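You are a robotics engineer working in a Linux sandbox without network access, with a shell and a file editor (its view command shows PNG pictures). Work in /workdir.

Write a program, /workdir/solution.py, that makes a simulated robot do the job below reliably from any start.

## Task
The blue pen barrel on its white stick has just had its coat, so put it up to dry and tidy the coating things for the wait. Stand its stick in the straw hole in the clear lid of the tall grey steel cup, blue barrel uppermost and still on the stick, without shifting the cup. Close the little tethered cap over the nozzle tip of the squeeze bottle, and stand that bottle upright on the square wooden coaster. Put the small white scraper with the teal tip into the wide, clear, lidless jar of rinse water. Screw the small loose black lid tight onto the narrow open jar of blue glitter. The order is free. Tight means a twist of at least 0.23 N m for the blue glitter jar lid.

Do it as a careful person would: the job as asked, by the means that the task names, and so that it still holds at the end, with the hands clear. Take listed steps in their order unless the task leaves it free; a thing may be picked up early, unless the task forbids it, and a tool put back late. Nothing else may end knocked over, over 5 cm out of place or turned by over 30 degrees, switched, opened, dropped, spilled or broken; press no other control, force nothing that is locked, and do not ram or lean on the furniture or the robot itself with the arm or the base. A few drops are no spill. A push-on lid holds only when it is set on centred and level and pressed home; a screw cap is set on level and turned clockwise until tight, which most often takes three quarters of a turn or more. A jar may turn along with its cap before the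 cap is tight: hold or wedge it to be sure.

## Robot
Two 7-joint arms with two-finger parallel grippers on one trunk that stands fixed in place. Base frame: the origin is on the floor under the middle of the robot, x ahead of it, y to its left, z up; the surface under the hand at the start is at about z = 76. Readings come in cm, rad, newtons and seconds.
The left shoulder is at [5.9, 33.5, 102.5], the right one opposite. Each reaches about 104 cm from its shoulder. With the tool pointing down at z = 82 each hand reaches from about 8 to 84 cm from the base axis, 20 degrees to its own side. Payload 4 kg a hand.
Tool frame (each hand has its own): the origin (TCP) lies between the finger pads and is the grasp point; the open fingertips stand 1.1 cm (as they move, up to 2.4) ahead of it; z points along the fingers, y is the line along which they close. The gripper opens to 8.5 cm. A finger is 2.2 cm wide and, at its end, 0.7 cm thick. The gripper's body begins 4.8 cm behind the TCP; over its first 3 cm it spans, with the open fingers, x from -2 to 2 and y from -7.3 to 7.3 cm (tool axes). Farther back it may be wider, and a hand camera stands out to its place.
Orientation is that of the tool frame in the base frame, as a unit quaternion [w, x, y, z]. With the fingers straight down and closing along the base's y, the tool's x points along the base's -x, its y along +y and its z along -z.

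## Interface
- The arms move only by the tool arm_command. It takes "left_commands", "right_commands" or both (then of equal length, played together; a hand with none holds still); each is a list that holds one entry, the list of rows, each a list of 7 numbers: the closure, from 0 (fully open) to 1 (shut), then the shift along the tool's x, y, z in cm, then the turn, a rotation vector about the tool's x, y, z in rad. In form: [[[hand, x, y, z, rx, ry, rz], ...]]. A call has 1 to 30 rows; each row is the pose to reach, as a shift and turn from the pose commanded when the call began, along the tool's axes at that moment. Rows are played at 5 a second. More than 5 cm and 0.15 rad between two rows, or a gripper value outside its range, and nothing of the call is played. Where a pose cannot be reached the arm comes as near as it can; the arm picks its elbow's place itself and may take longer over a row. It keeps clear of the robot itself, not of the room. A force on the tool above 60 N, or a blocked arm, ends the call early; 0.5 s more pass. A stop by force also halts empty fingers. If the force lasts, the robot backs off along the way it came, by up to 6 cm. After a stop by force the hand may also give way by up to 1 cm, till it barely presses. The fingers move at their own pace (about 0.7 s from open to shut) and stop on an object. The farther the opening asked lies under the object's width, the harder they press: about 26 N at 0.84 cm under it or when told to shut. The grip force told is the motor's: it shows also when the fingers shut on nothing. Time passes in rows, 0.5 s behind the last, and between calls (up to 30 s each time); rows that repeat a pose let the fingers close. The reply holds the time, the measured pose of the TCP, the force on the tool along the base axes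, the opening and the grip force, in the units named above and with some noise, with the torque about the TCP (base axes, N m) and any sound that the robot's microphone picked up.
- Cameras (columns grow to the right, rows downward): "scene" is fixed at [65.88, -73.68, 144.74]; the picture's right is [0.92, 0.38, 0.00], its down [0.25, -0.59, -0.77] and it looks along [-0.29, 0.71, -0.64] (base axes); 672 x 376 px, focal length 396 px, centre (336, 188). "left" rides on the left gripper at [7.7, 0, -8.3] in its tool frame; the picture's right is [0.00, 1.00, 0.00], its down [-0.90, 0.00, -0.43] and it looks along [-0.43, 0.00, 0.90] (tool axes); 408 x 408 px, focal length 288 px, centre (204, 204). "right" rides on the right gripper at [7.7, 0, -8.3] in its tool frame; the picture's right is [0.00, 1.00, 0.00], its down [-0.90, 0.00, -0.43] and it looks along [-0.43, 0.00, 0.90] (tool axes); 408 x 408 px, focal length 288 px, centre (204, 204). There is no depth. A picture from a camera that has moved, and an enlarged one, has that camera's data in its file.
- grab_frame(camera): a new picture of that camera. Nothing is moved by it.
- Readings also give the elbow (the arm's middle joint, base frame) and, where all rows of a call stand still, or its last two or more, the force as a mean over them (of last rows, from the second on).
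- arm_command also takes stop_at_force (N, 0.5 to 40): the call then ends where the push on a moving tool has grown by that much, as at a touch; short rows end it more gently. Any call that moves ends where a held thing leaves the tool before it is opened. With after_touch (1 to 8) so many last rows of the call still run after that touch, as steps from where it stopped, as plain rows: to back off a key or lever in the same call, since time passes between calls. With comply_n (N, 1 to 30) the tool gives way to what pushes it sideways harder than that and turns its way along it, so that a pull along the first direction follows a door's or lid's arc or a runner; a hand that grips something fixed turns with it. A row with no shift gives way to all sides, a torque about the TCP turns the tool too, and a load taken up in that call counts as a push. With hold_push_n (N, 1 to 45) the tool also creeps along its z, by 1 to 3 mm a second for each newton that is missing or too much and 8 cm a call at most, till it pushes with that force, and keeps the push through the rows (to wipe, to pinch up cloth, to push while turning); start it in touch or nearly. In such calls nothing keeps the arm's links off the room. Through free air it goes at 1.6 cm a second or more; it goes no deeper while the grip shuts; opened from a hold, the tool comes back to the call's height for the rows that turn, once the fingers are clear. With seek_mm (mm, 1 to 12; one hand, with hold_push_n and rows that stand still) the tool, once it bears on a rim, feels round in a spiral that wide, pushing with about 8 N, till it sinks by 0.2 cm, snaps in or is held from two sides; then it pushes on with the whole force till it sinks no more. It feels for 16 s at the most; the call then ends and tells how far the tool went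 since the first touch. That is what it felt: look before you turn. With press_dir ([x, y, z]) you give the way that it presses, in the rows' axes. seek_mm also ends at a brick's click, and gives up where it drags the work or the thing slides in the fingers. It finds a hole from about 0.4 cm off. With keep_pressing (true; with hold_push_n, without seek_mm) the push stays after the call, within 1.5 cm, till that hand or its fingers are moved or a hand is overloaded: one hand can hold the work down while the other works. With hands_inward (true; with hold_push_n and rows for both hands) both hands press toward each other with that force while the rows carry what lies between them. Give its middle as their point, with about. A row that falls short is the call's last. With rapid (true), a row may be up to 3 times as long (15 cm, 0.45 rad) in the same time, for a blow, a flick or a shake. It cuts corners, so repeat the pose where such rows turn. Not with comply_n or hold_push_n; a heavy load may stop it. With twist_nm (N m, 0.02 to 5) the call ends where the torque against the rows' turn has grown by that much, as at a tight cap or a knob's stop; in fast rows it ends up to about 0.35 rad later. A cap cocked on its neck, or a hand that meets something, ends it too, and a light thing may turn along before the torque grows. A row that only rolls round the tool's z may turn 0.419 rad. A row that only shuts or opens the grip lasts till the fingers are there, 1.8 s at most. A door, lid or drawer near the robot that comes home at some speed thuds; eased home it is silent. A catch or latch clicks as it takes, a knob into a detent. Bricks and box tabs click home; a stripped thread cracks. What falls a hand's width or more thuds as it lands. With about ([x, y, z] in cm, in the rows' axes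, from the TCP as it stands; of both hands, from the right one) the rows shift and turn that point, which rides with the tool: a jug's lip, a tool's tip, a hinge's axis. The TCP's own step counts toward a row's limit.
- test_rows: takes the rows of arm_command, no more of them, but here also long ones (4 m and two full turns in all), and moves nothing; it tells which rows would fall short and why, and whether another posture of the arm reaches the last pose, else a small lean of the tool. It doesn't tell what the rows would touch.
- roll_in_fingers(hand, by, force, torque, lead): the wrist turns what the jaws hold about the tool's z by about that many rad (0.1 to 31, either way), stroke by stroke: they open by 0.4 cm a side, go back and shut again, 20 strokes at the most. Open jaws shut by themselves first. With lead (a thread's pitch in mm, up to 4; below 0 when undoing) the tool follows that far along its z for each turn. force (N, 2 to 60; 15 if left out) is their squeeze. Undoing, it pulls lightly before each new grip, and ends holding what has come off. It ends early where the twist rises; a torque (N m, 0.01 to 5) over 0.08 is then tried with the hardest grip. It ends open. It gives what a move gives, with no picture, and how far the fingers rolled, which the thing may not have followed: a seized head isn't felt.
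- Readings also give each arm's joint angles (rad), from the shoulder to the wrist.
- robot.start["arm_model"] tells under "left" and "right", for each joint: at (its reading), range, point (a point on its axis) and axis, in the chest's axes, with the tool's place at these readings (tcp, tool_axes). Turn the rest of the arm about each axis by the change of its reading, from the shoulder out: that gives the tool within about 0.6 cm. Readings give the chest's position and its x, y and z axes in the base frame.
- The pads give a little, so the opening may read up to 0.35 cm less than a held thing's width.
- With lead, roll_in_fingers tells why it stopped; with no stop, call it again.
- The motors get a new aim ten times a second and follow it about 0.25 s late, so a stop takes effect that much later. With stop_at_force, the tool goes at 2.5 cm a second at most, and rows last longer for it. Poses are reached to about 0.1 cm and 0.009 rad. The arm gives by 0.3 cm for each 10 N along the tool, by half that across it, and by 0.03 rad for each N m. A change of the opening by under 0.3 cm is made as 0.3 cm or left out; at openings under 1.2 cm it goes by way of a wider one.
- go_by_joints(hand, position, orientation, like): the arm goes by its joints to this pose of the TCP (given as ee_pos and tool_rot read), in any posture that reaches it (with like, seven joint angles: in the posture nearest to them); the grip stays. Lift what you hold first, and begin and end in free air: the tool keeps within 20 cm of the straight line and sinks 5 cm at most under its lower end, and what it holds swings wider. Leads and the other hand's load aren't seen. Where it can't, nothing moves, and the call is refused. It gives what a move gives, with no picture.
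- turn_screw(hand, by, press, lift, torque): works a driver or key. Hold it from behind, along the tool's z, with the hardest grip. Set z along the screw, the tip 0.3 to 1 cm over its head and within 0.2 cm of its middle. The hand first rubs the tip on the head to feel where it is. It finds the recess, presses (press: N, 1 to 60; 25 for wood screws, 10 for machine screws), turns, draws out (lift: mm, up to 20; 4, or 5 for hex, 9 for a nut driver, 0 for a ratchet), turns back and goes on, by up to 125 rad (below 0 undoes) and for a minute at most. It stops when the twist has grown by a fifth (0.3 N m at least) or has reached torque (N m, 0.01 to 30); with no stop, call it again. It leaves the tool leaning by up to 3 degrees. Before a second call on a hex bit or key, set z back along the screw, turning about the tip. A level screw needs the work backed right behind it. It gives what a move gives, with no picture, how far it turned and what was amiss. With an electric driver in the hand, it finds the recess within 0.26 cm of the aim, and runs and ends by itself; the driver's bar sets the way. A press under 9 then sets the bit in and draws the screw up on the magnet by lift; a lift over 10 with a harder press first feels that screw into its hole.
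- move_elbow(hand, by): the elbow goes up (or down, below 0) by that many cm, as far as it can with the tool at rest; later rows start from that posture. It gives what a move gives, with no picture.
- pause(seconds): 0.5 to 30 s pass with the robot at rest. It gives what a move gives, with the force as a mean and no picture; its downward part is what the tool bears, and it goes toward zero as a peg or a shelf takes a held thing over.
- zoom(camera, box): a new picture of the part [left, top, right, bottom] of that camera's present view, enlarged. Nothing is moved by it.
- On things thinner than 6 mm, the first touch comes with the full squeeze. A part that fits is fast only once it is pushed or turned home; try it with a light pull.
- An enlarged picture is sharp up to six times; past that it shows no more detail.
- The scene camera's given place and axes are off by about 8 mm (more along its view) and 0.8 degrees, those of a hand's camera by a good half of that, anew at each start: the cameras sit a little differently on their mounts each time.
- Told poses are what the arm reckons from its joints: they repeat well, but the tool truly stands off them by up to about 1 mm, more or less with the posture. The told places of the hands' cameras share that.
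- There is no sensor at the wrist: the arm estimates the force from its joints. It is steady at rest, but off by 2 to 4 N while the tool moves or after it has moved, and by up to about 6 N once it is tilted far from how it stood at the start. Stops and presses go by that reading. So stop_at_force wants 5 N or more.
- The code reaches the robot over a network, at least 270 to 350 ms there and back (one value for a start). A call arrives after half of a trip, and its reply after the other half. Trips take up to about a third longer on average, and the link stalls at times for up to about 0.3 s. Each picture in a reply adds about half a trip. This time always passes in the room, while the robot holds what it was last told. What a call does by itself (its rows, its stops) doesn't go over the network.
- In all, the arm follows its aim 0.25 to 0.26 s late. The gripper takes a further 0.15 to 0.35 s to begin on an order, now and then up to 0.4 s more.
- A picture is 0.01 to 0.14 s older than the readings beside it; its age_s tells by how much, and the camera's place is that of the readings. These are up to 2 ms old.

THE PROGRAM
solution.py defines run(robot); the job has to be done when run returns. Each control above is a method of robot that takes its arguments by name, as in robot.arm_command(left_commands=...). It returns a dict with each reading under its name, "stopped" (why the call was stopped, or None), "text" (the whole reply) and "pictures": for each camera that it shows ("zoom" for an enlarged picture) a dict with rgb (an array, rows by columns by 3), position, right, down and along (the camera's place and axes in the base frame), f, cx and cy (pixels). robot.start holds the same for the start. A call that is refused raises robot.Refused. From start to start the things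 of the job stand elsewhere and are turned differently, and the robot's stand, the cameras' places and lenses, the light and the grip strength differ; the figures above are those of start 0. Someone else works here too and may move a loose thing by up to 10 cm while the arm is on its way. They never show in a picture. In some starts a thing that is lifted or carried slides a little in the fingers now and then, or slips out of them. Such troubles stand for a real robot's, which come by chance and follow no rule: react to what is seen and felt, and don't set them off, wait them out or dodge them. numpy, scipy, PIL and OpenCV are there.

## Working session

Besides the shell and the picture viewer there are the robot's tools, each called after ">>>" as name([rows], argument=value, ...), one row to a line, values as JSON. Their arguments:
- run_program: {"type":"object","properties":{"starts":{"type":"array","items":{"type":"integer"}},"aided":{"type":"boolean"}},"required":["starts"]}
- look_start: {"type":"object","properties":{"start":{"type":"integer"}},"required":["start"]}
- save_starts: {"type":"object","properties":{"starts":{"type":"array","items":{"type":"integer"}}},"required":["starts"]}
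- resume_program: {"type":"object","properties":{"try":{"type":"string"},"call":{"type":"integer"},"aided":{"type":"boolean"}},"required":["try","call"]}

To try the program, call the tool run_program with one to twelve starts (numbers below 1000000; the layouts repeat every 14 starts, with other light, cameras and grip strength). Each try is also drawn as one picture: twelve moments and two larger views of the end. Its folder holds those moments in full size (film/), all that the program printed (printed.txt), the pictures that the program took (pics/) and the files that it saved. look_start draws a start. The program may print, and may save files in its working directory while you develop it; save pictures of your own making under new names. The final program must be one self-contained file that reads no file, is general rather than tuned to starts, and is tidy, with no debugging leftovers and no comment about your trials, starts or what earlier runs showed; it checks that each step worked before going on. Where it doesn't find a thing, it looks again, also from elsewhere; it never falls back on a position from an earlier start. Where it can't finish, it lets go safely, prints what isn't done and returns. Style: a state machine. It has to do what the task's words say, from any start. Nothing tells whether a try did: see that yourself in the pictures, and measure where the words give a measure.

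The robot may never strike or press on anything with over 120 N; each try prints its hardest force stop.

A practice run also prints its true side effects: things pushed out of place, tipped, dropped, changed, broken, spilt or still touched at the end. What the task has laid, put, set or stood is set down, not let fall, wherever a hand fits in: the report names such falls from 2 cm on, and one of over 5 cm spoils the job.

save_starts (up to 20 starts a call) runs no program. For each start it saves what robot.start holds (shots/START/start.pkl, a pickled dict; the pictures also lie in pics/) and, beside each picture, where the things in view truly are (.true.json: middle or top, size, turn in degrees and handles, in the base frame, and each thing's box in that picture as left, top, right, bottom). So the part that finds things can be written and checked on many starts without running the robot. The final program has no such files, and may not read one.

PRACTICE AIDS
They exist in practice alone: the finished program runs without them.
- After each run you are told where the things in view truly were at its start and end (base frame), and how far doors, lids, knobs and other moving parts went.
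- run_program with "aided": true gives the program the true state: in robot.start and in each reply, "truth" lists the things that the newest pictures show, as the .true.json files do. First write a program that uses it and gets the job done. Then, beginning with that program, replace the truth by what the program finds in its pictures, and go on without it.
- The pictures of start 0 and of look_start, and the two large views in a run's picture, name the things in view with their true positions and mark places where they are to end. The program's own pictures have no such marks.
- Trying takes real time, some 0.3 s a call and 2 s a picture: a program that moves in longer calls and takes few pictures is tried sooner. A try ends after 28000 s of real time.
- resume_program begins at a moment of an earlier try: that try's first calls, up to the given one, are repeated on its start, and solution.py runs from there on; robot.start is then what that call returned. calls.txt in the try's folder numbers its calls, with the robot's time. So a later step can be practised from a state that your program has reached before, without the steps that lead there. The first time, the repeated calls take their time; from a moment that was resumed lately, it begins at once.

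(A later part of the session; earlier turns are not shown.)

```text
truly, at the start (base frame, cm): bottle tip cap middle [75.2, 15.5, 94.4], turned to 72.0 degrees (shut 0.0, open 100.0); squeeze bottle middle [74.0, 13.1, 84.2], turned -103.0 degrees; wooden coaster middle [61.5, -4.9, 76.5], turned 125.0 degrees; silicone scraper middle [44.7, 10.7, 76.5], turned 18.0 degrees; rinse water jar middle [41.5, 37.0, 80.5], turned 159.0 degrees; blue glitter jar middle [30.6, 0.9, 79.7], turned -167.0 degrees; pen stick middle [55.0, -28.2, 76.7], turned 127.0 degrees; drying cup straw hole top [43.0, -10.0, 83.9], turned -90.0 degrees; clear cup lid middle [43.0, -9.6, 93.2], turned -90.0 degrees; crumpled paper scrap middle [39.9, -11.0, 89.0], turned -7.0 degrees; crumpled paper scrap middle [40.2, -8.9, 89.0], turned -51.0 degrees; crumpled paper scrap middle [41.8, -7.4, 89.1], turned 116.0 degrees; crumpled paper scrap middle [41.8, -13.0, 88.6], turned -119.0 degrees; crumpled paper scrap middle [44.3, -7.1, 88.7], turned -142.0 degrees; crumpled paper scrap middle [44.3, -12.9, 88.7], turned -26.0 degrees; crumpled paper scrap middle [42.8, -6.8, 87.6], turned 100.0 degrees
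truly, at the end (base frame, cm): bottle tip cap middle [75.2, 15.5, 94.4], turned to 72.0 degrees (shut 0.0, open 100.0); squeeze bottle middle [74.0, 13.1, 84.2], turned -103.0 degrees; wooden coaster middle [61.5, -4.9, 76.5], turned 125.0 degrees; silicone scraper middle [44.7, 10.7, 76.5], turned 18.0 degrees; rinse water jar middle [41.5, 37.0, 80.5], turned 159.0 degrees; blue glitter jar middle [30.6, 0.9, 79.7], turned -167.0 degrees; pen stick middle [55.0, -28.2, 76.7], turned 127.0 degrees; nozzle cap middle [74.0, 13.1, 93.5], turned -103.0 degrees; medicine cup middle [65.5, 24.0, 78.0], turned -60.0 degrees; medicine cup middle [72.0, 23.5, 78.0], turned -110.0 degrees; clear cup lid middle [43.0, -9.6, 93.2], turned -90.0 degrees; medicine cup middle [70.5, 28.5, 78.0], turned -85.0 degrees; tile coaster middle [54.5, 28.5, 76.4], turned -86.0 degrees; blue glitter jar lid middle [44.0, 20.0, 76.6], turned -90.0 degrees; steel drying cup middle [43.0, -10.0, 84.6], turned -90.0 degrees; heat gun middle [89.5, 6.9, 78.9], turned -78.0 degrees
truly, parts that move: bottle tip cap turns from 0 (shut) to 100 (open) degrees: 72 at the start, 72 to 72 on the way, 72 at the end; left turner arm turns from 0 (shut) to 360 (open) degrees: 0 at the start, 0 to 0 on the way, 0 at the end; right turner arm turns from 0 (shut) to 360 (open) degrees: -0 at the start, -0 to -0 on the way, -0 at the end
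1 gf=0.2 q=[ 0.2   0.02  0.48  2.1  -0.84  1.18  2.01] dq=0.05  
[5 t=18.6] go_ l p=[ 47.43  16.02 107.  ] F=[ 2.  -0.8  1.3] T=[ 0.17  0.69 -0.07] w=8.51 gf=0.1 q=[ 0.23 -0.07  0.02  2.12 -0.61  0.48  0.87] dq=0.01  
[7 t=22.6] go_ l p=[ 29.78  16.2  113.49] F=[ 1.6 -0.7  0.2] T=[ 0.35  0.28 -0.16] w=8.51 gf=0.1 q=[ 0.53 -0.29  0.    1.87 -0.09  1.25  0.28] dq=0.03  
[9 t=25.3] go_ l p=[ 27.32  40.5  113.42] F=[ 1.   0.1 -0.7] T=[0.28 0.09 0.03] w=8.51 gf=0.0 q=[ 0.09 -0.5   0.24  1.96  0.12  1.33 -0.03] dq=0.01  
MOUNT left [ 0.36 -0.13  0.1  -0.43 -0.02  0.32 -0.15] 358
[11 t=27.5] go_ l p=[ 30.02  50.01 111.95] F=[ 1.1 -0.9  0. ] T=[0.32 0.27 0.12] w=8.51 gf=0.1 q=[ 0.04 -0.36  0.44  1.93  0.21  1.2  -0.17] dq=0.03  
[12 t=31.3] go_ r p=[ 37.47 -22.5  101.64] F=[ 0.9 -0.6  0.7] T=[0.03 0.1  0.  ] w=8.51 gf=0.0 q=[ 0.    0.29  0.57  2.14 -0.95  1.48  2.55] dq=0.05  
[14 t=34.5] go_ r p=[ 39.27 -20.03 105.52] F=[ 0.1 -0.4  0.9] T=[-0.17  0.08 -0.06] w=8.51 gf=0.0 q=[ 0.16  0.02  0.44  2.11 -0.85  1.17  2.01] dq=0.02  
[15 t=38.8] go_ r p=[ 47.45 -16.   107.  ] F=[ 0.2 -1.7  0.6] T=[0.1  0.14 0.22] w=8.51 gf=0.1 q=[ 0.35 -0.07  0.14  2.12 -0.59  0.48  0.86] dq=0.13  
[17 t=42.6] go_ r p=[ 29.79 -16.15 113.45] F=[ 1.9 -1.2 -0.4] T=[0.3  0.28 0.21] w=8.51 gf=0.0 q=[ 0.54 -0.29  0.01  1.87 -0.08  1.25  0.27] dq=0.02  
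[19 t=45.4] go_ r p=[ 27.37 -40.5  113.39] F=[ 0.9  0.4 -1. ] T=[-0.07  0.06  0.02] w=8.51 gf=0.1 q=[ 0.09 -0.49  0.23  1.96  0.13  1.33 -0.05] dq=0.01  
MOUNT right [ 0.53 -0.35 -0.22 -0.11  0.51 -0.38  0.07] 260
[21 t=47.7] go_ r p=[ 29.98 -50.02 111.98] F=[-0.9  0.3 -0.9] T=[-0.02 -0.09 -0.07] w=8.51 gf=0.0 q=[ 0.04 -0.37  0.44  1.93  0.21  1.2  -0.17] dq=0.03  
[23 t=51.3] go_ l p=[ 65.68  15.39 105.12] F=[ 1.8 -0.6  0.6] T=[ 0.02  0.44 -0.11] w=8.51 gf=0.1 q=[ 0.19  0.43 -0.15  1.43  0.11  0.79 -0.09] dq=0.03  
[25 t=56.6] go_ l p=[55.03 14.72 94.04] F=[ 1.9 -0.4 -0.7] T=[-0.17  0.45 -0.05] w=8.51 gf=0.1 q=[ 0.16  0.53  0.2   1.71 -0.84  1.    1.16] dq=0.01  
[26 t=61.2] go_ l p=[64.66 22.87 98.18] F=[ 2.8 -2.7  0. ] T=[ 0.04  0.19 -0.15] w=8.51 gf=0.0 q=[ 0.12  0.62  0.53  1.98 -1.8   1.2   2.41] dq=0.03  
[28 t=65.5] go_ l p=[61.6  16.5  88.39] F=[ 1.3 -0.4  0.3] T=[ 0.25  0.45 -0.06] w=8.51 gf=0.1 q=[ 0.52  0.55  0.4   2.   -1.64  0.29  1.62] dq=0.03  
[29 t=69.1] go_ l p=[61.07 11.12 99.41] F=[ 2.1 -4.2  0.9] T=[0.42 0.59 0.41] w=8.51 gf=0.0 q=[ 0.94  0.48  0.28  2.   -1.44 -0.6   0.78] dq=0.01  
real 115.33778047561646 cpu 2.76566133

start 5: the program ran to its end; ended at 72 s after 32 calls; force stops 0; side effects: none; picture: runs/006_start5/film.png
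truly, at the start (base frame, cm): bottle tip cap middle [65.1, -5.4, 94.4], turned to 72.0 degrees (shut 0.0, open 100.0); squeeze bottle middle [63.6, -7.7, 84.2], turned -110.0 degrees; wooden coaster middle [63.9, 12.1, 76.5], turned -21.0 degrees; silicone scraper middle [42.2, 10.3, 76.5], turned 78.0 degrees; rinse water jar middle [28.2, 42.2, 80.5], turned -27.0 degrees; blue glitter jar middle [30.2, -6.2, 79.7], turned -164.0 degrees; pen stick middle [55.0, -28.2, 76.7], turned 127.0 degrees; drying cup straw hole top [43.0, -10.0, 83.9], turned -90.0 degrees; clear cup lid middle [43.0, -9.6, 93.2], turned -90.0 degrees; crumpled paper scrap middle [44.3, -12.9, 88.7], turned -26.0 degrees; crumpled paper scrap middle [39.9, -11.0, 89.0], turned -7.0 degrees; crumpled paper scrap middle [41.8, -13.0, 88.6], turned -119.0 degrees; crumpled paper scrap middle [40.2, -8.9, 89.0], turned -51.0 degrees; crumpled paper scrap middle [41.8, -7.4, 89.1], turned 116.0 degrees; crumpled paper scrap middle [44.3, -7.1, 88.7], turned -142.0 degrees; crumpled paper scrap middle [40.5, -12.0, 87.6], turned -124.0 degrees
truly, at the end (base frame, cm): bottle tip cap middle [65.1, -5.4, 94.4], turned to 72.0 degrees (shut 0.0, open 100.0); squeeze bottle middle [63.6, -7.7, 84.2], turned -110.0 degrees; wooden coaster middle [63.9, 12.1, 76.5], turned -21.0 degrees; silicone scraper middle [42.2, 10.3, 76.5], turned 78.0 degrees; rinse water jar middle [28.2, 42.2, 80.5], turned -27.0 degrees; blue glitter jar middle [30.2, -6.2, 79.7], turned -164.0 degrees; pen stick middle [55.0, -28.2, 76.7], turned 127.0 degrees; clear cup lid middle [43.0, -9.6, 93.2], turned -90.0 degrees; crumpled paper scrap middle [44.3, -7.1, 88.7], turned -142.0 degrees; crumpled paper scrap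 middle [45.3, -7.7, 87.3], turned 159.0 degrees; crumpled paper scrap middle [41.8, -7.4, 89.1], turned 116.0 degrees; crumpled paper scrap middle [42.8, -6.8, 87.6], turned 100.0 degrees; nozzle cap middle [63.6, -7.7, 93.5], turned -110.0 degrees; crumpled paper scrap middle [44.0, -7.0, 86.2], turned -148.0 degrees; steel drying cup middle [43.0, -10.0, 84.6], turned -90.0 degrees; top-coated pen barrel middle [65.4, -20.5, 76.7], turned 127.0 degrees
truly, parts that move: bottle tip cap turns from 0 (shut) to 100 (open) degrees: 72 at the start, 72 to 72 on the way, 72 at the end; left turner arm turns from 0 (shut) to 360 (open) degrees: 0 at the start, 0 to 0 on the way, 0 at the end; stand pole slides from 0 (shut) to 130 (open) mm: 0.1 at the start, 0.1 to 0.1 on the way, 0.1 at the end
01  1.87 -0.08  1.25  0.27] dq=0.02  
[9 t=22.4] go_ l p=[ 27.42  40.48 113.46] F=[-0.4  2.   1.9] T=[-0.19 -0.06 -0.22] w=8.52 gf=0.0 q=[ 0.08 -0.49  0.23  1.96  0.12  1.33 -0.04] dq=0.01  
MOUNT left [-0.11  0.4  -2.09 -0.57  0.35  0.47  0.05] 267
[11 t=24.6] go_ l p=[ 30.    50.05 111.93] F=[-0.5  0.7  1.1] T=[-0.02 -0.2   0.16] w=8.52 gf=0.0 q=[ 0.04 -0.36  0.44  1.93  0.21  1.2  -0.17] dq=0.02  
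[12 t=28.4] go_ r p=[ 37.55 -22.54 101.63] F=[-0.1 -0.5 -1.8] T=[ 0.27 -0.08 -0.17] w=8.52 gf=0.0 q=[ 0.    0.3   0.58  2.14 -0.95  1.48  2.55] dq=0.05  
[14 t=31.7] go_ r p=[ 39.34 -20.14 105.58] F=[-0.3  0.3 -0.8] T=[ 0.03 -0.12 -0.22] w=8.52 gf=0.1 q=[ 0.16  0.02  0.44  2.1  -0.84  1.17  2.  ] dq=0.02  
[15 t=35.9] go_ r p=[ 47.43 -15.96 107.04] F=[-0.4 -0.9 -1.6] T=[ 0.35 -0.22  0.01] w=8.52 gf=0.1 q=[ 0.23 -0.07  0.02  2.12 -0.6   0.47  0.86] dq=0.01  
[17 t=39.8] go_ r p=[ 29.8  -16.17 113.4 ] F=[ 0.5  0.4 -1.4] T=[ 0.17  0.16 -0.07] w=8.52 gf=0.1 q=[ 0.54 -0.29  0.02  1.87 -0.09  1.25  0.28] dq=0.02  
[19 t=42.6] go_ r p=[ 27.36 -40.54 113.46] F=[-0.1 -0.5 -2. ] T=[ 0.08  0.05 -0.1 ] w=8.52 gf=0.0 q=[ 0.08 -0.49  0.24  1.96  0.12  1.33 -0.04] dq=0.01  
MOUNT right [-0.08 -0.38  0.13  0.19  0.06 -0.26  0.3 ] 260
[21 t=44.8] go_ r p=[ 29.99 -50.07 111.95] F=[ 0.1 -0.9 -1.4] T=[ 0.29 -0.2   0.1 ] w=8.52 gf=0.1 q=[ 0.04 -0.37  0.44  1.94  0.21  1.2  -0.17] dq=0.02  
[23 t=49.8] go_ r p=[ 55.78 -11.19 105.23] F=[-0.6 -1.4 -2.6] T=[ 0.19 -0.39 -0.16] w=8.52 gf=0.1 q=[-0.24  0.36 -0.89  1.67  0.48  0.77 -0.39] dq=0.04  
[25 t=55.2] go_ r p=[ 47.31 -11.93  97.66] F=[ 0.1  0.  -3. ] T=[ 0.46  0.16 -0.08] w=8.52 gf=0.1 q=[-0.35  0.43 -0.61  1.83 -0.45  0.83  0.91] dq=0.01  
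[26 t=59.9] go_ r p=[ 56.95 -16.99 101.28] F=[-0.5 -0.5 -2.3] T=[ 0.29 -0.24 -0.19] w=8.52 gf=0.0 q=[-0.45  0.5  -0.32  2.   -1.41  0.89  2.23] dq=0.00  
[27 t=62.1] go_ r p=[ 55.69 -18.7   98.21] F=[-0.3 -1.1 -2.9] T=[ 0.45 -0.46 -0.36] w=8.52 gf=0.1 q=[-0.44  0.51 -0.26  2.16 -1.66  0.88  2.62] dq=0.01  
[29 t=64.9] go_ r p=[ 60.74 -31.76  93.05] F=[-1.3 -0.7 -2.3] T=[ 0.17 -0.48 -0.18] w=8.52 gf=0.0 q=[-0.12  0.43  0.14  2.13 -1.79  0.52  2.25] dq=0.02  
[30 t=67.2] go_ r p=[ 61.13 -46.39  96.98] F=[ 1.4 -1.  -2.4] T=[0.13 0.   0.  ] w=8.52 gf=0.0 q=[ 0.21  0.36  0.55  2.09 -1.87  0.15  1.81] dq=0.05  
[31 t=71.5] go_ r p=[50.54 -6.63 99.38] F=[ 1.  -3.5 -2.8] T=[ 0.53 -0.26  0.22] w=8.52 gf=0.0 q=[ 1.5   0.45  0.65  2.17 -1.56 -0.59  0.7 ] dq=0.04  
real 117.51027727127075 cpu 3.092859279

start 6: the program ran to its end; ended at 65 s after 29 calls; force stops 0; side effects: none; picture: runs/006_start6/film.png
truly, at the start (base frame, cm): bottle tip cap middle [78.2, 9.6, 94.4], turned to 72.0 degrees (shut 0.0, open 100.0); squeeze bottle middle [78.2, 12.3, 84.2], turned 105.0 degrees; wooden coaster middle [64.8, 4.1, 76.5], turned 40.0 degrees; silicone scraper middle [38.8, 1.7, 76.5], turned 124.0 degrees; rinse water jar middle [30.9, 30.6, 80.5], turned -142.0 degrees; blue glitter jar middle [37.9, 12.1, 79.7], turned -122.0 degrees; pen stick middle [60.0, -28.2, 76.7], turned 127.0 degrees; clear cup lid middle [48.0, -9.6, 93.2], turned -90.0 degrees; crumpled paper scrap middle [44.9, -11.0, 89.0], turned -7.0 degrees; crumpled paper scrap middle [45.2, -8.9, 89.0], turned -51.0 degrees; crumpled paper scrap middle [46.8, -7.4, 89.1], turned 116.0 degrees; crumpled paper scrap middle [46.8, -13.0, 88.6], turned -119.0 degrees; crumpled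 paper scrap middle [49.3, -12.9, 88.7], turned -26.0 degrees; crumpled paper scrap middle [49.3, -7.1, 88.7], turned -142.0 degrees; crumpled paper scrap middle [50.2, -12.3, 87.2], turned 175.0 degrees; crumpled paper scrap middle [50.3, -7.7, 87.3], turned 159.0 degrees
truly, at the end (base frame, cm): bottle tip cap middle [78.2, 9.6, 94.4], turned to 72.0 degrees (shut 0.0, open 100.0); squeeze bottle middle [78.2, 12.3, 84.2], turned 105.0 degrees; wooden coaster middle [64.8, 4.1, 76.5], turned 40.0 degrees; silicone scraper middle [38.8, 1.7, 76.5], turned 124.0 degrees; rinse water jar middle [30.9, 30.6, 80.5], turned -142.0 degrees; blue glitter jar middle [37.9, 12.1, 79.7], turned -122.0 degrees; pen stick middle [60.0, -28.2, 76.7], turned 127.0 degrees; nozzle cap middle [78.2, 12.3, 93.5], turned 105.0 degrees; medicine cup middle [70.5, 24.0, 78.0], turned -60.0 degrees; medicine cup middle [77.0, 23.5, 78.0], turned -110.0 degrees; clear cup lid middle [48.0, -9.6, 93.2], turned -90.0 degrees; crumpled paper scrap middle [46.8, -7.4, 89.1], turned 116.0 degrees; blue glitter jar lid middle [49.0, 20.0, 76.6], turned -90.0 degrees; tile coaster middle [59.5, 28.5, 76.4], turned -86.0 degrees; medicine cup middle [75.5, 28.5, 78.0], turned -85.0 degrees; crumpled paper scrap middle [45.2, -8.9, 89.0], turned -51.0 degrees
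truly, parts that move: bottle tip cap turns from 0 (shut) to 100 (open) degrees: 72 at the start, 72 to 72 on the way, 72 at the end; left turner arm turns from 0 (shut) to 360 (open) degrees: 0 at the start, 0 to 0 on the way, 0 at the end; stand pole slides from 0 (shut) to 130 (open) mm: 0.1 at the start, 0.1 to 0.1 on the way, 0.1 at the end
 q=[-0.01  0.3   0.56  2.13 -0.94  1.48  2.54] dq=0.06  
[4 t=11.9] go_ l p=[ 39.43  20.07 105.63] F=[ 1.6  1.5 -1.2] T=[-0.4   0.13 -0.15] w=8.53 gf=0.1 q=[ 0.15  0.02  0.43  2.1  -0.84  1.17  2.  ] dq=0.02  
[5 t=16.2] go_ l p=[ 47.45  16.04 107.03] F=[0.  0.9 0. ] T=[-0.12  0.08 -0.15] w=8.53 gf=0.0 q=[ 0.34 -0.07  0.12  2.12 -0.58  0.47  0.84] dq=0.11  
[7 t=20.0] go_ l p=[ 29.78  16.15 113.44] F=[0.8 0.4 0.4] T=[-0.04 -0.15 -0.21] w=8.53 gf=0.0 q=[ 0.54 -0.3   0.01  1.87 -0.09  1.24  0.28] dq=0.02  
[9 t=22.8] go_ l p=[ 27.35  40.47 113.41] F=[ 0.8  0.7 -0.1] T=[ 0.05  0.09 -0.03] w=8.53 gf=0.1 q=[ 0.09 -0.5   0.24  1.96  0.12  1.33 -0.04] dq=0.01  
MOUNT left [-0.14 -0.35 -0.69 -0.05 -0.82 -0.13 -0.13] 289
[11 t=25.0] go_ l p=[ 30.06  50.03 111.98] F=[ 0.2  1.2 -1. ] T=[-0.03 -0.01 -0.17] w=8.53 gf=0.1 q=[ 0.05 -0.36  0.44  1.93  0.21  1.2  -0.17] dq=0.02  
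[12 t=28.8] go_ r p=[ 37.51 -22.54 101.62] F=[-2.8 -0.3 -1.3] T=[-0.24 -0.12 -0.13] w=8.53 gf=0.0 q=[ 0.    0.3   0.57  2.14 -0.94  1.48  2.55] dq=0.05  
[14 t=32.0] go_ r p=[ 39.4  -20.05 105.5 ] F=[-2.9  1.7 -2.5] T=[-0.26 -0.43 -0.35] w=8.53 gf=0.2 q=[ 0.17  0.02  0.45  2.1  -0.84  1.17  2.  ] dq=0.04  
[15 t=36.2] go_ r p=[ 47.38 -15.97 107.06] F=[-2.   0.5 -0.4] T=[-0.46 -0.29 -0.15] w=8.53 gf=0.1 q=[ 0.22 -0.07  0.02  2.12 -0.62  0.48  0.87] dq=0.00  
[17 t=40.0] go_ r p=[ 29.82 -16.18 113.46] F=[-2.2  2.8 -0.9] T=[-0.41 -0.29 -0.34] w=8.53 gf=0.0 q=[ 0.54 -0.29  0.02  1.87 -0.09  1.25  0.28] dq=0.02  
[19 t=42.9] go_ r p=[ 27.4  -40.52 113.39] F=[-0.8  0.7  0.4] T=[-0.27  0.05 -0.03] w=8.53 gf=0.1 q=[ 0.08 -0.49  0.24  1.96  0.13  1.33 -0.04] dq=0.01  
MOUNT right [ 0.2   0.26 -0.01 -0.08  0.49 -0.05  0.08] 232
[21 t=45.2] go_ r p=[ 30.01 -50.02 111.98] F=[-1.   2.5  1.2] T=[-0.41  0.08 -0.04] w=8.53 gf=0.0 q=[ 0.05 -0.36  0.44  1.93  0.21  1.2  -0.17] dq=0.02  
[23 t=49.0] go_ l p=[ 70.    14.65 105.19] F=[1.2 1.  0.2] T=[-0.18  0.22  0.03] w=8.53 gf=0.0 q=[ 0.18  0.53 -0.16  1.26  0.12  0.85 -0.07] dq=0.01  
[25 t=57.5] go_ l p=[69.59 22.68 98.21] F=[-0.4  1.  -0.6] T=[-0.23 -0.23  0.  ] w=8.53 gf=0.0 q=[-0.41  0.7  -0.27  1.74 -1.48  0.79  2.3 ] dq=0.02  
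[27 t=61.6] go_ l p=[66.86 15.8  88.92] F=[1.6 1.  0.6] T=[-0.14  0.23 -0.03] w=8.53 gf=0.0 q=[ 0.18  0.61 -0.03  1.84 -1.35  0.13  1.5 ] dq=0.05  
[28 t=64.8] go_ l p=[65.17 11.18 99.39] F=[-1.6  1.1 -0.5] T=[ 0.11 -0.21 -0.29] w=8.53 gf=0.1 q=[ 0.85  0.51  0.3   1.94 -1.29 -0.49  0.74] dq=0.01  
real 105.8862099647522 cpu 2.507405459

start 7: the program ran to its end; ended at 72 s after 31 calls; force stops 0; side effects: none; picture: runs/006_start7/film.png
truly, at the start (base frame, cm): bottle tip cap middle [66.4, -2.8, 94.4], turned to 72.0 degrees (shut 0.0, open 100.0); squeeze bottle middle [64.0, -4.1, 84.2], turned -136.0 degrees; wooden coaster middle [59.8, 12.8, 76.5], turned 97.0 degrees; silicone scraper middle [26.9, 7.0, 76.5], turned 72.0 degrees; rinse water jar middle [25.1, 25.8, 80.5], turned -61.0 degrees; blue glitter jar middle [34.7, 8.9, 79.7], turned -140.0 degrees; pen stick middle [55.0, -28.2, 76.7], turned 127.0 degrees; drying cup straw hole top [43.0, -10.0, 83.9], turned -90.0 degrees; clear cup lid middle [43.0, -9.6, 93.2], turned -90.0 degrees; crumpled paper scrap middle [40.2, -8.9, 89.0], turned -51.0 degrees; crumpled paper scrap middle [41.8, -13.0, 88.6], turned -119.0 degrees; crumpled paper scrap middle [41.8, -7.4, 89.1], turned 116.0 degrees; crumpled paper scrap middle [44.3, -12.9, 88.7], turned -26.0 degrees; crumpled paper scrap middle [44.3, -7.1, 88.7], turned -142.0 degrees; crumpled paper scrap middle [42.8, -6.8, 87.6], turned 100.0 degrees; crumpled paper scrap middle [45.2, -12.3, 87.2], turned 175.0 degrees
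truly, at the end (base frame, cm): bottle tip cap middle [66.4, -2.8, 94.4], turned to 72.0 degrees (shut 0.0, open 100.0); squeeze bottle middle [64.0, -4.1, 84.2], turned -136.0 degrees; wooden coaster middle [59.8, 12.8, 76.5], turned 97.0 degrees; silicone scraper middle [26.9, 7.0, 76.5], turned 72.0 degrees; rinse water jar middle [25.1, 25.8, 80.5], turned -61.0 degrees; blue glitter jar middle [34.7, 8.9, 79.7], turned -140.0 degrees; pen stick middle [55.0, -28.2, 76.7], turned 127.0 degrees; drying cup straw hole top [43.0, -10.0, 83.9], turned -90.0 degrees; clear cup lid middle [43.0, -9.6, 93.2], turned -90.0 degrees; crumpled paper scrap middle [44.3, -7.1, 88.7], turned -142.0 degrees; crumpled paper scrap middle [41.8, -7.4, 89.1], turned 116.0 degrees; crumpled paper scrap middle [42.8, -6.8, 87.6], turned 100.0 degrees; crumpled paper scrap middle [45.3, -7.7, 87.3], turned 159.0 degrees; crumpled paper scrap middle [44.3, -12.9, 88.7], turned -26.0 degrees; crumpled paper scrap middle [45.2, -12.3, 87.2], turned 175.0 degrees; crumpled paper scrap middle [45.8, -8.8, 86.0], turned 126.0 degrees
truly, parts that move: bottle tip cap turns from 0 (shut) to 100 (open) degrees: 72 at the start, 72 to 72 on the way, 72 at the end; left turner arm turns from 0 (shut) to 360 (open) degrees: 0 at the start, 0 to 0 on the way, 0 at the end; right turner arm turns from 0 (shut) to 360 (open) degrees: -0 at the start, -0 to -0 on the way, -0 at the end; stand pole slides from 0 (shut) to 130 (open) mm: 0.1 at the start, 0.1 to 0.1 on the way, 0.1 at the end; stand twist clutch turns from 0 (shut) to 90 (open) degrees: 0 at the start, 0 to 0 on the way, 0 at the end; phone holder turns from 0 (shut) to 80 (open) degrees: 0 at the start, 0 to 0 on the way, 0 at the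 end; phone holder jaw slides from 0 (shut) to 28 (open) mm: -0 at the start, -0 to -0 on the way, -0 at the end; heat gun button slides from 0 (shut) to 2 (open) mm: -0 at the start, -0 to -0 on the way, -0 at the end
.45  2.1  -0.84  1.17  2.  ] dq=0.03  
[6 t=18.3] go_ l p=[ 47.43  16.   107.11] F=[ 0.   0.7 -0.9] T=[ 0.05  0.09 -0.3 ] w=8.51 gf=0.1 q=[ 0.2  -0.07  0.01  2.11 -0.61  0.49  0.87] dq=0.02  
[8 t=22.1] go_ l p=[ 29.81  16.22 113.42] F=[-0.3  0.7  0. ] T=[ 0.02  0.03 -0.1 ] w=8.51 gf=0.1 q=[ 0.54 -0.29  0.02  1.87 -0.09  1.25  0.29] dq=0.02  
[10 t=24.9] go_ l p=[ 27.34  40.54 113.44] F=[-0.3  0.3 -0.4] T=[ 0.01 -0.02  0.  ] w=8.51 gf=0.1 q=[ 0.08 -0.49  0.24  1.96  0.12  1.33 -0.04] dq=0.01  
MOUNT left [-0.1  -0.08  0.29 -0.06 -0.98 -0.09  0.02] 244
[12 t=27.1] go_ l p=[ 29.99  49.96 111.98] F=[-0.6 -0.8  0.3] T=[0.15 0.   0.08] w=8.51 gf=0.0 q=[ 0.05 -0.36  0.44  1.93  0.21  1.2  -0.18] dq=0.02  
[13 t=31.0] go_ r p=[ 37.58 -22.55 101.67] F=[-3.  -1.2  0.1] T=[ 0.07 -0.18 -0.37] w=8.51 gf=0.0 q=[-0.    0.3   0.57  2.14 -0.95  1.48  2.55] dq=0.05  
[15 t=34.2] go_ r p=[ 39.45 -20.08 105.62] F=[-2.9 -1.2  0.6] T=[-0.06 -0.15 -0.26] w=8.51 gf=0.0 q=[ 0.16  0.02  0.44  2.1  -0.85  1.17  2.01] dq=0.02  
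[16 t=38.5] go_ r p=[ 47.46 -15.98 107.1 ] F=[-1.3 -2.3 -0.3] T=[0.18 0.02 0.13] w=8.51 gf=0.1 q=[ 0.34 -0.07  0.14  2.12 -0.59  0.48  0.85] dq=0.12  
[18 t=42.4] go_ r p=[ 29.83 -16.2  113.45] F=[-2.1 -0.7 -0.6] T=[ 0.06 -0.14 -0.08] w=8.51 gf=0.0 q=[ 0.53 -0.29  0.    1.87 -0.09  1.25  0.27] dq=0.03  
[20 t=45.1] go_ r p=[ 27.36 -40.56 113.43] F=[-1.6 -1.1  0.6] T=[ 0.02 -0.1   0.04] w=8.51 gf=0.0 q=[ 0.08 -0.49  0.24  1.96  0.12  1.33 -0.04] dq=0.01  
MOUNT right [-0.13 -0.15 -0.3  -0.58 -0.26  0.09  0.07] 265
[22 t=47.4] go_ r p=[ 29.96 -50.06 111.97] F=[-2.3 -1.4 -0.7] T=[ 0.05 -0.05  0.26] w=8.51 gf=0.1 q=[ 0.04 -0.37  0.44  1.93  0.21  1.2  -0.17] dq=0.03  
[24 t=52.3] go_ r p=[ 56.28  -8.04 105.19] F=[-2.5 -2.2 -0.1] T=[ 0.28 -0.18  0.15] w=8.51 gf=0.0 q=[-0.16  0.41 -0.88  1.62  0.53  0.79 -0.41] dq=0.02  
[26 t=58.0] go_ r p=[ 49.32  -9.11 100.36] F=[-2.4  0.   1.6] T=[-0.25 -0.17 -0.18] w=8.51 gf=0.1 q=[-0.25  0.37 -0.63  1.78 -0.3   0.76  0.97] dq=0.01  
[27 t=63.7] go_ r p=[ 56.59 -15.37  98.2 ] F=[-3.6 -2.6 -0.6] T=[ 0.06 -0.2  -0.05] w=8.51 gf=0.0 q=[-0.37  0.53 -0.28  2.12 -1.67  0.84  2.6 ] dq=0.02  
[29 t=66.9] go_ r p=[ 53.93  -6.43 100.54] F=[-3.2 -3.   0.7] T=[ 0.03 -0.13  0.03] w=8.51 gf=0.1 q=[ 0.1   0.28 -0.22  2.1  -1.65  0.34  2.05] dq=0.03  
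[30 t=71.3] go_ r p=[ 46.72  -4.65 103.66] F=[-1.  -3.1 -0.6] T=[-0.04 -0.01  0.58] w=8.51 gf=0.0 q=[ 1.09  0.24  0.01  2.18 -1.6  -0.83  0.88] dq=0.03  
real 133.59561395645142 cpu 2.391048704

start 8: the program ran to its end; ended at 69 s after 31 calls; force stops 0; side effects: none; picture: runs/006_start8/film.png
truly, at the start (base frame, cm): bottle tip cap middle [54.9, -9.8, 94.4], turned to 72.0 degrees (shut 0.0, open 100.0); squeeze bottle middle [57.6, -9.6, 84.2], turned 17.0 degrees; wooden coaster middle [60.8, 2.5, 76.5], turned 178.0 degrees; silicone scraper middle [25.2, 12.4, 76.5], turned -26.0 degrees; rinse water jar middle [33.5, 46.5, 80.5], turned -54.0 degrees; blue glitter jar middle [35.5, 0.4, 79.7], turned 104.0 degrees; pen stick middle [55.0, -28.2, 76.7], turned 127.0 degrees; drying cup straw hole top [43.0, -10.0, 83.9], turned -90.0 degrees; clear cup lid middle [43.0, -9.6, 93.2], turned -90.0 degrees; crumpled paper scrap middle [41.8, -13.0, 88.6], turned -119.0 degrees; crumpled paper scrap middle [44.3, -12.9, 88.7], turned -26.0 degrees; crumpled paper scrap middle [39.9, -11.0, 89.0], turned -7.0 degrees; crumpled paper scrap middle [40.2, -8.9, 89.0], turned -51.0 degrees; crumpled paper scrap middle [45.2, -12.3, 87.2], turned 175.0 degrees; crumpled paper scrap middle [41.8, -7.4, 89.1], turned 116.0 degrees; crumpled paper scrap middle [44.3, -7.1, 88.7], turned -142.0 degrees
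truly, at the end (base frame, cm): bottle tip cap middle [54.9, -9.8, 94.4], turned to 72.0 degrees (shut 0.0, open 100.0); squeeze bottle middle [57.6, -9.6, 84.2], turned 17.0 degrees; wooden coaster middle [60.8, 2.5, 76.5], turned 178.0 degrees; silicone scraper middle [25.2, 12.4, 76.5], turned -26.0 degrees; rinse water jar middle [33.5, 46.5, 80.5], turned -54.0 degrees; blue glitter jar middle [35.5, 0.4, 79.7], turned 104.0 degrees; pen stick middle [55.0, -28.2, 76.7], turned 127.0 degrees; drying cup straw hole top [43.0, -10.0, 83.9], turned -90.0 degrees; clear cup lid middle [43.0, -9.6, 93.2], turned -90.0 degrees; crumpled paper scrap middle [44.3, -7.1, 88.7], turned -142.0 degrees; crumpled paper scrap middle [41.8, -7.4, 89.1], turned 116.0 degrees; crumpled paper scrap middle [44.3, -12.9, 88.7], turned -26.0 degrees; crumpled paper scrap middle [40.2, -8.9, 89.0], turned -51.0 degrees; crumpled paper scrap middle [39.9, -11.0, 89.0], turned -7.0 degrees; crumpled paper scrap middle [41.8, -13.0, 88.6], turned -119.0 degrees; crumpled paper scrap middle [45.3, -7.7, 87.3], turned 159.0 degrees
truly, parts that move: bottle tip cap turns from 0 (shut) to 100 (open) degrees: 72 at the start, 72 to 72 on the way, 72 at the end; left turner arm turns from 0 (shut) to 360 (open) degrees: 0 at the start, 0 to 0 on the way, 0 at the end; right turner arm turns from 0 (shut) to 360 (open) degrees: -0 at the start, -0 to -0 on the way, -0 at the end; stand pole slides from 0 (shut) to 130 (open) mm: 0.1 at the start, 0.1 to 0.1 on the way, 0.1 at the end; stand twist clutch turns from 0 (shut) to 90 (open) degrees: 0 at the start, 0 to 0 on the way, 0 at the end; phone holder turns from 0 (shut) to 80 (open) degrees: 0 at the start, 0 to 0 on the way, 0 at the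 end; phone holder jaw slides from 0 (shut) to 28 (open) mm: -0 at the start, -0 to -0 on the way, -0 at the end; heat gun button slides from 0 (shut) to 2 (open) mm: -0 at the start, -0 to -0 on the way, -0 at the end
  0.03  2.12 -0.6   0.48  0.86] dq=0.01  
[7 t=20.2] go_ l p=[ 29.8   16.14 113.42] F=[-1.5  1.2 -1.3] T=[-0.34 -0.12  0.06] w=8.53 gf=0.1 q=[ 0.54 -0.29  0.01  1.87 -0.08  1.24  0.27] dq=0.01  
[9 t=23.1] go_ l p=[ 27.35  40.51 113.45] F=[-0.4  1.  -0.7] T=[-0.13 -0.04 -0.02] w=8.53 gf=0.0 q=[ 0.09 -0.49  0.24  1.96  0.12  1.33 -0.04] dq=0.01  
MOUNT left [-0.3   0.04  0.09 -0.4   0.05 -0.09  0.03] 356
[11 t=25.4] go_ l p=[ 30.02  50.05 112.02] F=[-0.4 -0.8  0. ] T=[-0.05  0.09  0.09] w=8.53 gf=0.0 q=[ 0.05 -0.36  0.44  1.93  0.21  1.2  -0.17] dq=0.02  
[12 t=29.4] go_ r p=[ 37.5  -22.53 101.65] F=[ 0.7 -1.8  2.9] T=[-0.29 -0.03 -0.02] w=8.53 gf=0.0 q=[-0.    0.3   0.57  2.14 -0.94  1.48  2.54] dq=0.05  
[14 t=32.8] go_ r p=[ 39.34 -20.1  105.5 ] F=[ 1.6 -0.7  0.4] T=[-0.05  0.08 -0.13] w=8.53 gf=0.0 q=[ 0.16  0.02  0.43  2.1  -0.84  1.17  2.  ] dq=0.02  
[15 t=37.1] go_ r p=[ 47.41 -16.04 107.02] F=[ 0.3 -1.5  0.2] T=[ 0.02  0.02 -0.18] w=8.53 gf=0.0 q=[ 0.34 -0.07  0.13  2.12 -0.6   0.47  0.85] dq=0.12  
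[17 t=41.1] go_ r p=[ 29.82 -16.14 113.48] F=[0.7 0.9 0.3] T=[-0.1   0.13  0.04] w=8.53 gf=0.0 q=[ 0.54 -0.29  0.01  1.86 -0.08  1.25  0.27] dq=0.02  
[19 t=43.9] go_ r p=[ 27.33 -40.53 113.47] F=[-0.7  0.4 -0.8] T=[ 0.04  0.   -0.13] w=8.53 gf=0.1 q=[ 0.09 -0.5   0.24  1.96  0.12  1.33 -0.04] dq=0.01  
MOUNT right [ 0.47  0.08 -0.35 -0.36 -0.06 -0.25  0.14] 311
[21 t=46.3] go_ r p=[ 30.07 -49.99 111.99] F=[-0.9  1.4 -1. ] T=[-0.48 -0.01  0.01] w=8.53 gf=0.1 q=[ 0.05 -0.36  0.44  1.93  0.21  1.2  -0.17] dq=0.02  
[23 t=50.0] go_ r p=[ 49.79 -13.17 105.13] F=[-0.3 -1.9  0.1] T=[ 0.01 -0.11  0.09] w=8.53 gf=0.0 q=[ 0.82  0.09  0.44  1.88 -0.1   0.67  0.1 ] dq=0.04  
[25 t=54.5] go_ r p=[ 57.3  -19.36 103.92] F=[ 0.1 -0.9  0.7] T=[-0.02 -0.08 -0.01] w=8.53 gf=0.0 q=[ 0.14  0.21  0.09  1.87 -0.67  0.61  1.11] dq=0.02  
[26 t=57.6] go_ r p=[ 52.88 -20.22  95.03] F=[1.6 0.  1.8] T=[-0.25  0.31 -0.05] w=8.53 gf=0.1 q=[-0.4   0.42 -0.34  2.   -0.95  0.67  1.79] dq=0.01  
[27 t=60.7] go_ r p=[ 51.33 -21.5   98.2 ] F=[0.5 0.2 1.1] T=[-0.3  -0.05 -0.11] w=8.53 gf=0.1 q=[-0.9   0.62 -0.71  2.14 -1.26  0.75  2.49] dq=0.02  
[29 t=64.3] go_ r p=[ 62.92 -27.47 106.24] F=[ 0.9  0.4 -1.4] T=[-0.07 -0.04 -0.31] w=8.53 gf=0.0 q=[-0.19  0.2  -0.23  2.03 -1.57  0.11  1.95] dq=0.02  
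[30 t=68.3] go_ r p=[ 45.7   -8.73 101.58] F=[ 0.8 -1.2  0.1] T=[ 0.04 -0.04  0.08] w=8.53 gf=0.1 q=[ 0.97  0.19 -0.04  2.15 -1.89 -0.78  1.12] dq=0.06  
real 104.98289203643799 cpu 2.483261961

start 9: the program ran to its end; ended at 66 s after 30 calls; force stops 0; side effects: none; picture: runs/006_start9/film.png
truly, at the start (base frame, cm): bottle tip cap middle [61.5, -7.7, 94.4], turned to 72.0 degrees (shut 0.0, open 100.0); squeeze bottle middle [60.0, -10.0, 84.2], turned -109.0 degrees; wooden coaster middle [60.5, 9.4, 76.5], turned -145.0 degrees; silicone scraper middle [33.6, 16.9, 76.5], turned -153.0 degrees; rinse water jar middle [34.6, 44.7, 80.5], turned 60.0 degrees; blue glitter jar middle [32.9, -3.8, 79.7], turned 65.0 degrees; pen stick middle [55.0, -28.2, 76.7], turned 127.0 degrees; drying cup straw hole top [43.0, -10.0, 83.9], turned -90.0 degrees; clear cup lid middle [43.0, -9.6, 93.2], turned -90.0 degrees; crumpled paper scrap middle [39.9, -11.0, 89.0], turned -7.0 degrees; crumpled paper scrap middle [40.2, -8.9, 89.0], turned -51.0 degrees; crumpled paper scrap middle [41.8, -13.0, 88.6], turned -119.0 degrees; crumpled paper scrap middle [41.8, -7.4, 89.1], turned 116.0 degrees; crumpled paper scrap middle [44.3, -12.9, 88.7], turned -26.0 degrees; crumpled paper scrap middle [40.5, -12.0, 87.6], turned -124.0 degrees; crumpled paper scrap middle [44.3, -7.1, 88.7], turned -142.0 degrees
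truly, at the end (base frame, cm): bottle tip cap middle [61.5, -7.7, 94.4], turned to 72.0 degrees (shut 0.0, open 100.0); squeeze bottle middle [60.0, -10.0, 84.2], turned -109.0 degrees; wooden coaster middle [60.5, 9.4, 76.5], turned -145.0 degrees; silicone scraper middle [33.6, 16.9, 76.5], turned -153.0 degrees; rinse water jar middle [34.6, 44.7, 80.5], turned 60.0 degrees; blue glitter jar middle [32.9, -3.8, 79.7], turned 65.0 degrees; pen stick middle [55.0, -28.2, 76.7], turned 127.0 degrees; drying cup straw hole top [43.0, -10.0, 83.9], turned -90.0 degrees; clear cup lid middle [43.0, -9.6, 93.2], turned -90.0 degrees; crumpled paper scrap middle [44.3, -7.1, 88.7], turned -142.0 degrees; crumpled paper scrap middle [44.3, -12.9, 88.7], turned -26.0 degrees; crumpled paper scrap middle [41.8, -7.4, 89.1], turned 116.0 degrees; crumpled paper scrap middle [45.3, -7.7, 87.3], turned 159.0 degrees; crumpled paper scrap middle [41.8, -13.0, 88.6], turned -119.0 degrees; crumpled paper scrap middle [45.2, -12.3, 87.2], turned 175.0 degrees; nozzle cap middle [60.0, -10.0, 93.5], turned -109.0 degrees
truly, parts that move: bottle tip cap turns from 0 (shut) to 100 (open) degrees: 72 at the start, 72 to 72 on the way, 72 at the end; left turner arm turns from 0 (shut) to 360 (open) degrees: 0 at the start, 0 to 0 on the way, 0 at the end; right turner arm turns from 0 (shut) to 360 (open) degrees: -0 at the start, -0 to -0 on the way, -0 at the end; stand pole slides from 0 (shut) to 130 (open) mm: 0.1 at the start, 0.1 to 0.1 on the way, 0.1 at the end; stand twist clutch turns from 0 (shut) to 90 (open) degrees: 0 at the start, 0 to 0 on the way, 0 at the end; phone holder turns from 0 (shut) to 80 (open) degrees: 0 at the start, 0 to 0 on the way, 0 at the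 end
0.44  2.1  -0.85  1.17  2.01] dq=0.03  
[5 t=16.1] go_ l p=[ 47.42  16.05 107.09] F=[ 0.4 -0.2 -4.5] T=[-0.23 -0.34 -0.1 ] w=8.53 gf=0.1 q=[ 0.35 -0.07  0.14  2.12 -0.59  0.47  0.85] dq=0.13  
[7 t=19.9] go_ l p=[ 29.81  16.18 113.44] F=[ 3.3 -0.8 -0.5] T=[ 0.26  0.15 -0.34] w=8.53 gf=0.0 q=[ 0.53 -0.29  0.01  1.87 -0.09  1.25  0.27] dq=0.03  
[9 t=22.7] go_ l p=[ 27.32  40.54 113.39] F=[ 0.3 -4.1 -2.2] T=[0.71 0.   0.21] w=8.53 gf=0.0 q=[ 0.08 -0.5   0.24  1.96  0.12  1.33 -0.03] dq=0.01  
MOUNT left [-0.02  0.82 -0.89  0.14  0.33 -0.57  0.14] 202
[11 t=24.9] go_ l p=[ 30.    50.06 112.01] F=[-0.4 -3.7 -0.9] T=[ 0.66 -0.12  0.02] w=8.53 gf=0.1 q=[ 0.04 -0.36  0.44  1.93  0.21  1.2  -0.17] dq=0.02  
[12 t=28.7] go_ r p=[ 37.49 -22.54 101.65] F=[ 1.2 -1.6  0.3] T=[-0.37 -0.1  -0.07] w=8.53 gf=0.0 q=[ 0.    0.3   0.58  2.14 -0.94  1.48  2.55] dq=0.05  
[14 t=31.9] go_ r p=[ 39.26 -20.15 105.5 ] F=[ 1.  -2.3  0.3] T=[-0.29  0.02 -0.09] w=8.53 gf=0.0 q=[ 0.17  0.02  0.44  2.1  -0.84  1.17  2.  ] dq=0.03  
[15 t=36.2] go_ r p=[ 47.45 -15.96 107.04] F=[ 1.2 -0.9 -0.2] T=[-0.44 -0.02 -0.13] w=8.53 gf=0.1 q=[ 0.22 -0.07  0.02  2.12 -0.61  0.48  0.87] dq=0.01  
[17 t=40.0] go_ r p=[ 29.81 -16.22 113.42] F=[ 1.2 -1.9  0.4] T=[0.06 0.25 0.02] w=8.53 gf=0.0 q=[ 0.54 -0.3   0.02  1.87 -0.09  1.24  0.28] dq=0.02  
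[19 t=42.7] go_ r p=[ 27.4  -40.53 113.42] F=[ 1.1 -0.3 -0.1] T=[-0.2   0.33  0.05] w=8.53 gf=0.0 q=[ 0.09 -0.5   0.24  1.96  0.12  1.33 -0.04] dq=0.01  
MOUNT right [ 0.18 -0.26 -0.66 -0.47  0.28  0.09  0.07] 179
[21 t=44.9] go_ r p=[ 29.98 -50.05 111.96] F=[-0.3 -0.8 -0.9] T=[-0.22  0.08  0.09] w=8.53 gf=0.1 q=[ 0.05 -0.36  0.45  1.93  0.21  1.2  -0.17] dq=0.02  
[23 t=48.7] go_ r p=[ 52.09 -13.42 105.22] F=[ 0.5 -0.9 -0.1] T=[-0.24  0.03  0.04] w=8.53 gf=0.1 q=[ 0.88  0.14  0.56  1.83 -0.17  0.69  0.17] dq=0.07  
[25 t=53.2] go_ r p=[ 59.66 -19.33 104.02] F=[ 0.6 -0.8  1.5] T=[-0.49  0.06 -0.15] w=8.53 gf=0.1 q=[ 0.12  0.24  0.08  1.84 -0.74  0.57  1.17] dq=0.03  
[26 t=58.2] go_ r p=[ 52.71 -21.34  98.21] F=[ 2.4 -1.   1.5] T=[-0.67  0.16 -0.15] w=8.53 gf=0.0 q=[-0.92  0.63 -0.78  2.17 -1.4   0.65  2.55] dq=0.02  
[28 t=61.8] go_ r p=[ 62.3  -28.74 105.19] F=[ 3.2 -2.2  0.1] T=[-0.25  0.18  0.04] w=8.53 gf=0.1 q=[-0.21  0.2  -0.24  2.05 -1.61  0.09  1.98] dq=0.02  
[29 t=65.7] go_ r p=[ 48.11  -9.68 101.56] F=[ 1.2 -0.7  1.1] T=[-0.19  0.21 -0.13] w=8.53 gf=0.1 q=[ 0.92  0.19  0.02  2.16 -1.81 -0.67  1.16] dq=0.04  
real 102.97073578834534 cpu 2.688058606

start 10: the program ran to its end; ended at 65 s after 29 calls; force stops 0; side effects: none; picture: runs/006_start10/film.png
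truly, at the start (base frame, cm): bottle tip cap middle [73.3, -2.9, 94.4], turned to 72.0 degrees (shut 0.0, open 100.0); squeeze bottle middle [71.8, -5.2, 84.2], turned -109.0 degrees; wooden coaster middle [65.2, 5.3, 76.5], turned 88.0 degrees; silicone scraper middle [37.6, 6.9, 76.5], turned -91.0 degrees; rinse water jar middle [29.4, 29.1, 80.5], turned -179.0 degrees; blue glitter jar middle [24.9, -5.7, 79.7], turned 41.0 degrees; pen stick middle [55.0, -33.2, 76.7], turned 127.0 degrees; drying cup straw hole top [43.0, -15.0, 83.9], turned -90.0 degrees; clear cup lid middle [43.0, -14.6, 93.2], turned -90.0 degrees; crumpled paper scrap middle [40.2, -13.9, 89.0], turned -51.0 degrees; crumpled paper scrap middle [39.9, -16.0, 89.0], turned -7.0 degrees; crumpled paper scrap middle [41.8, -12.4, 89.1], turned 116.0 degrees; crumpled paper scrap middle [41.8, -18.0, 88.6], turned -119.0 degrees; crumpled paper scrap middle [44.3, -12.1, 88.7], turned -142.0 degrees; crumpled paper scrap middle [44.3, -17.9, 88.7], turned -26.0 degrees; crumpled paper scrap middle [43.1, -18.2, 87.3], turned 100.0 degrees
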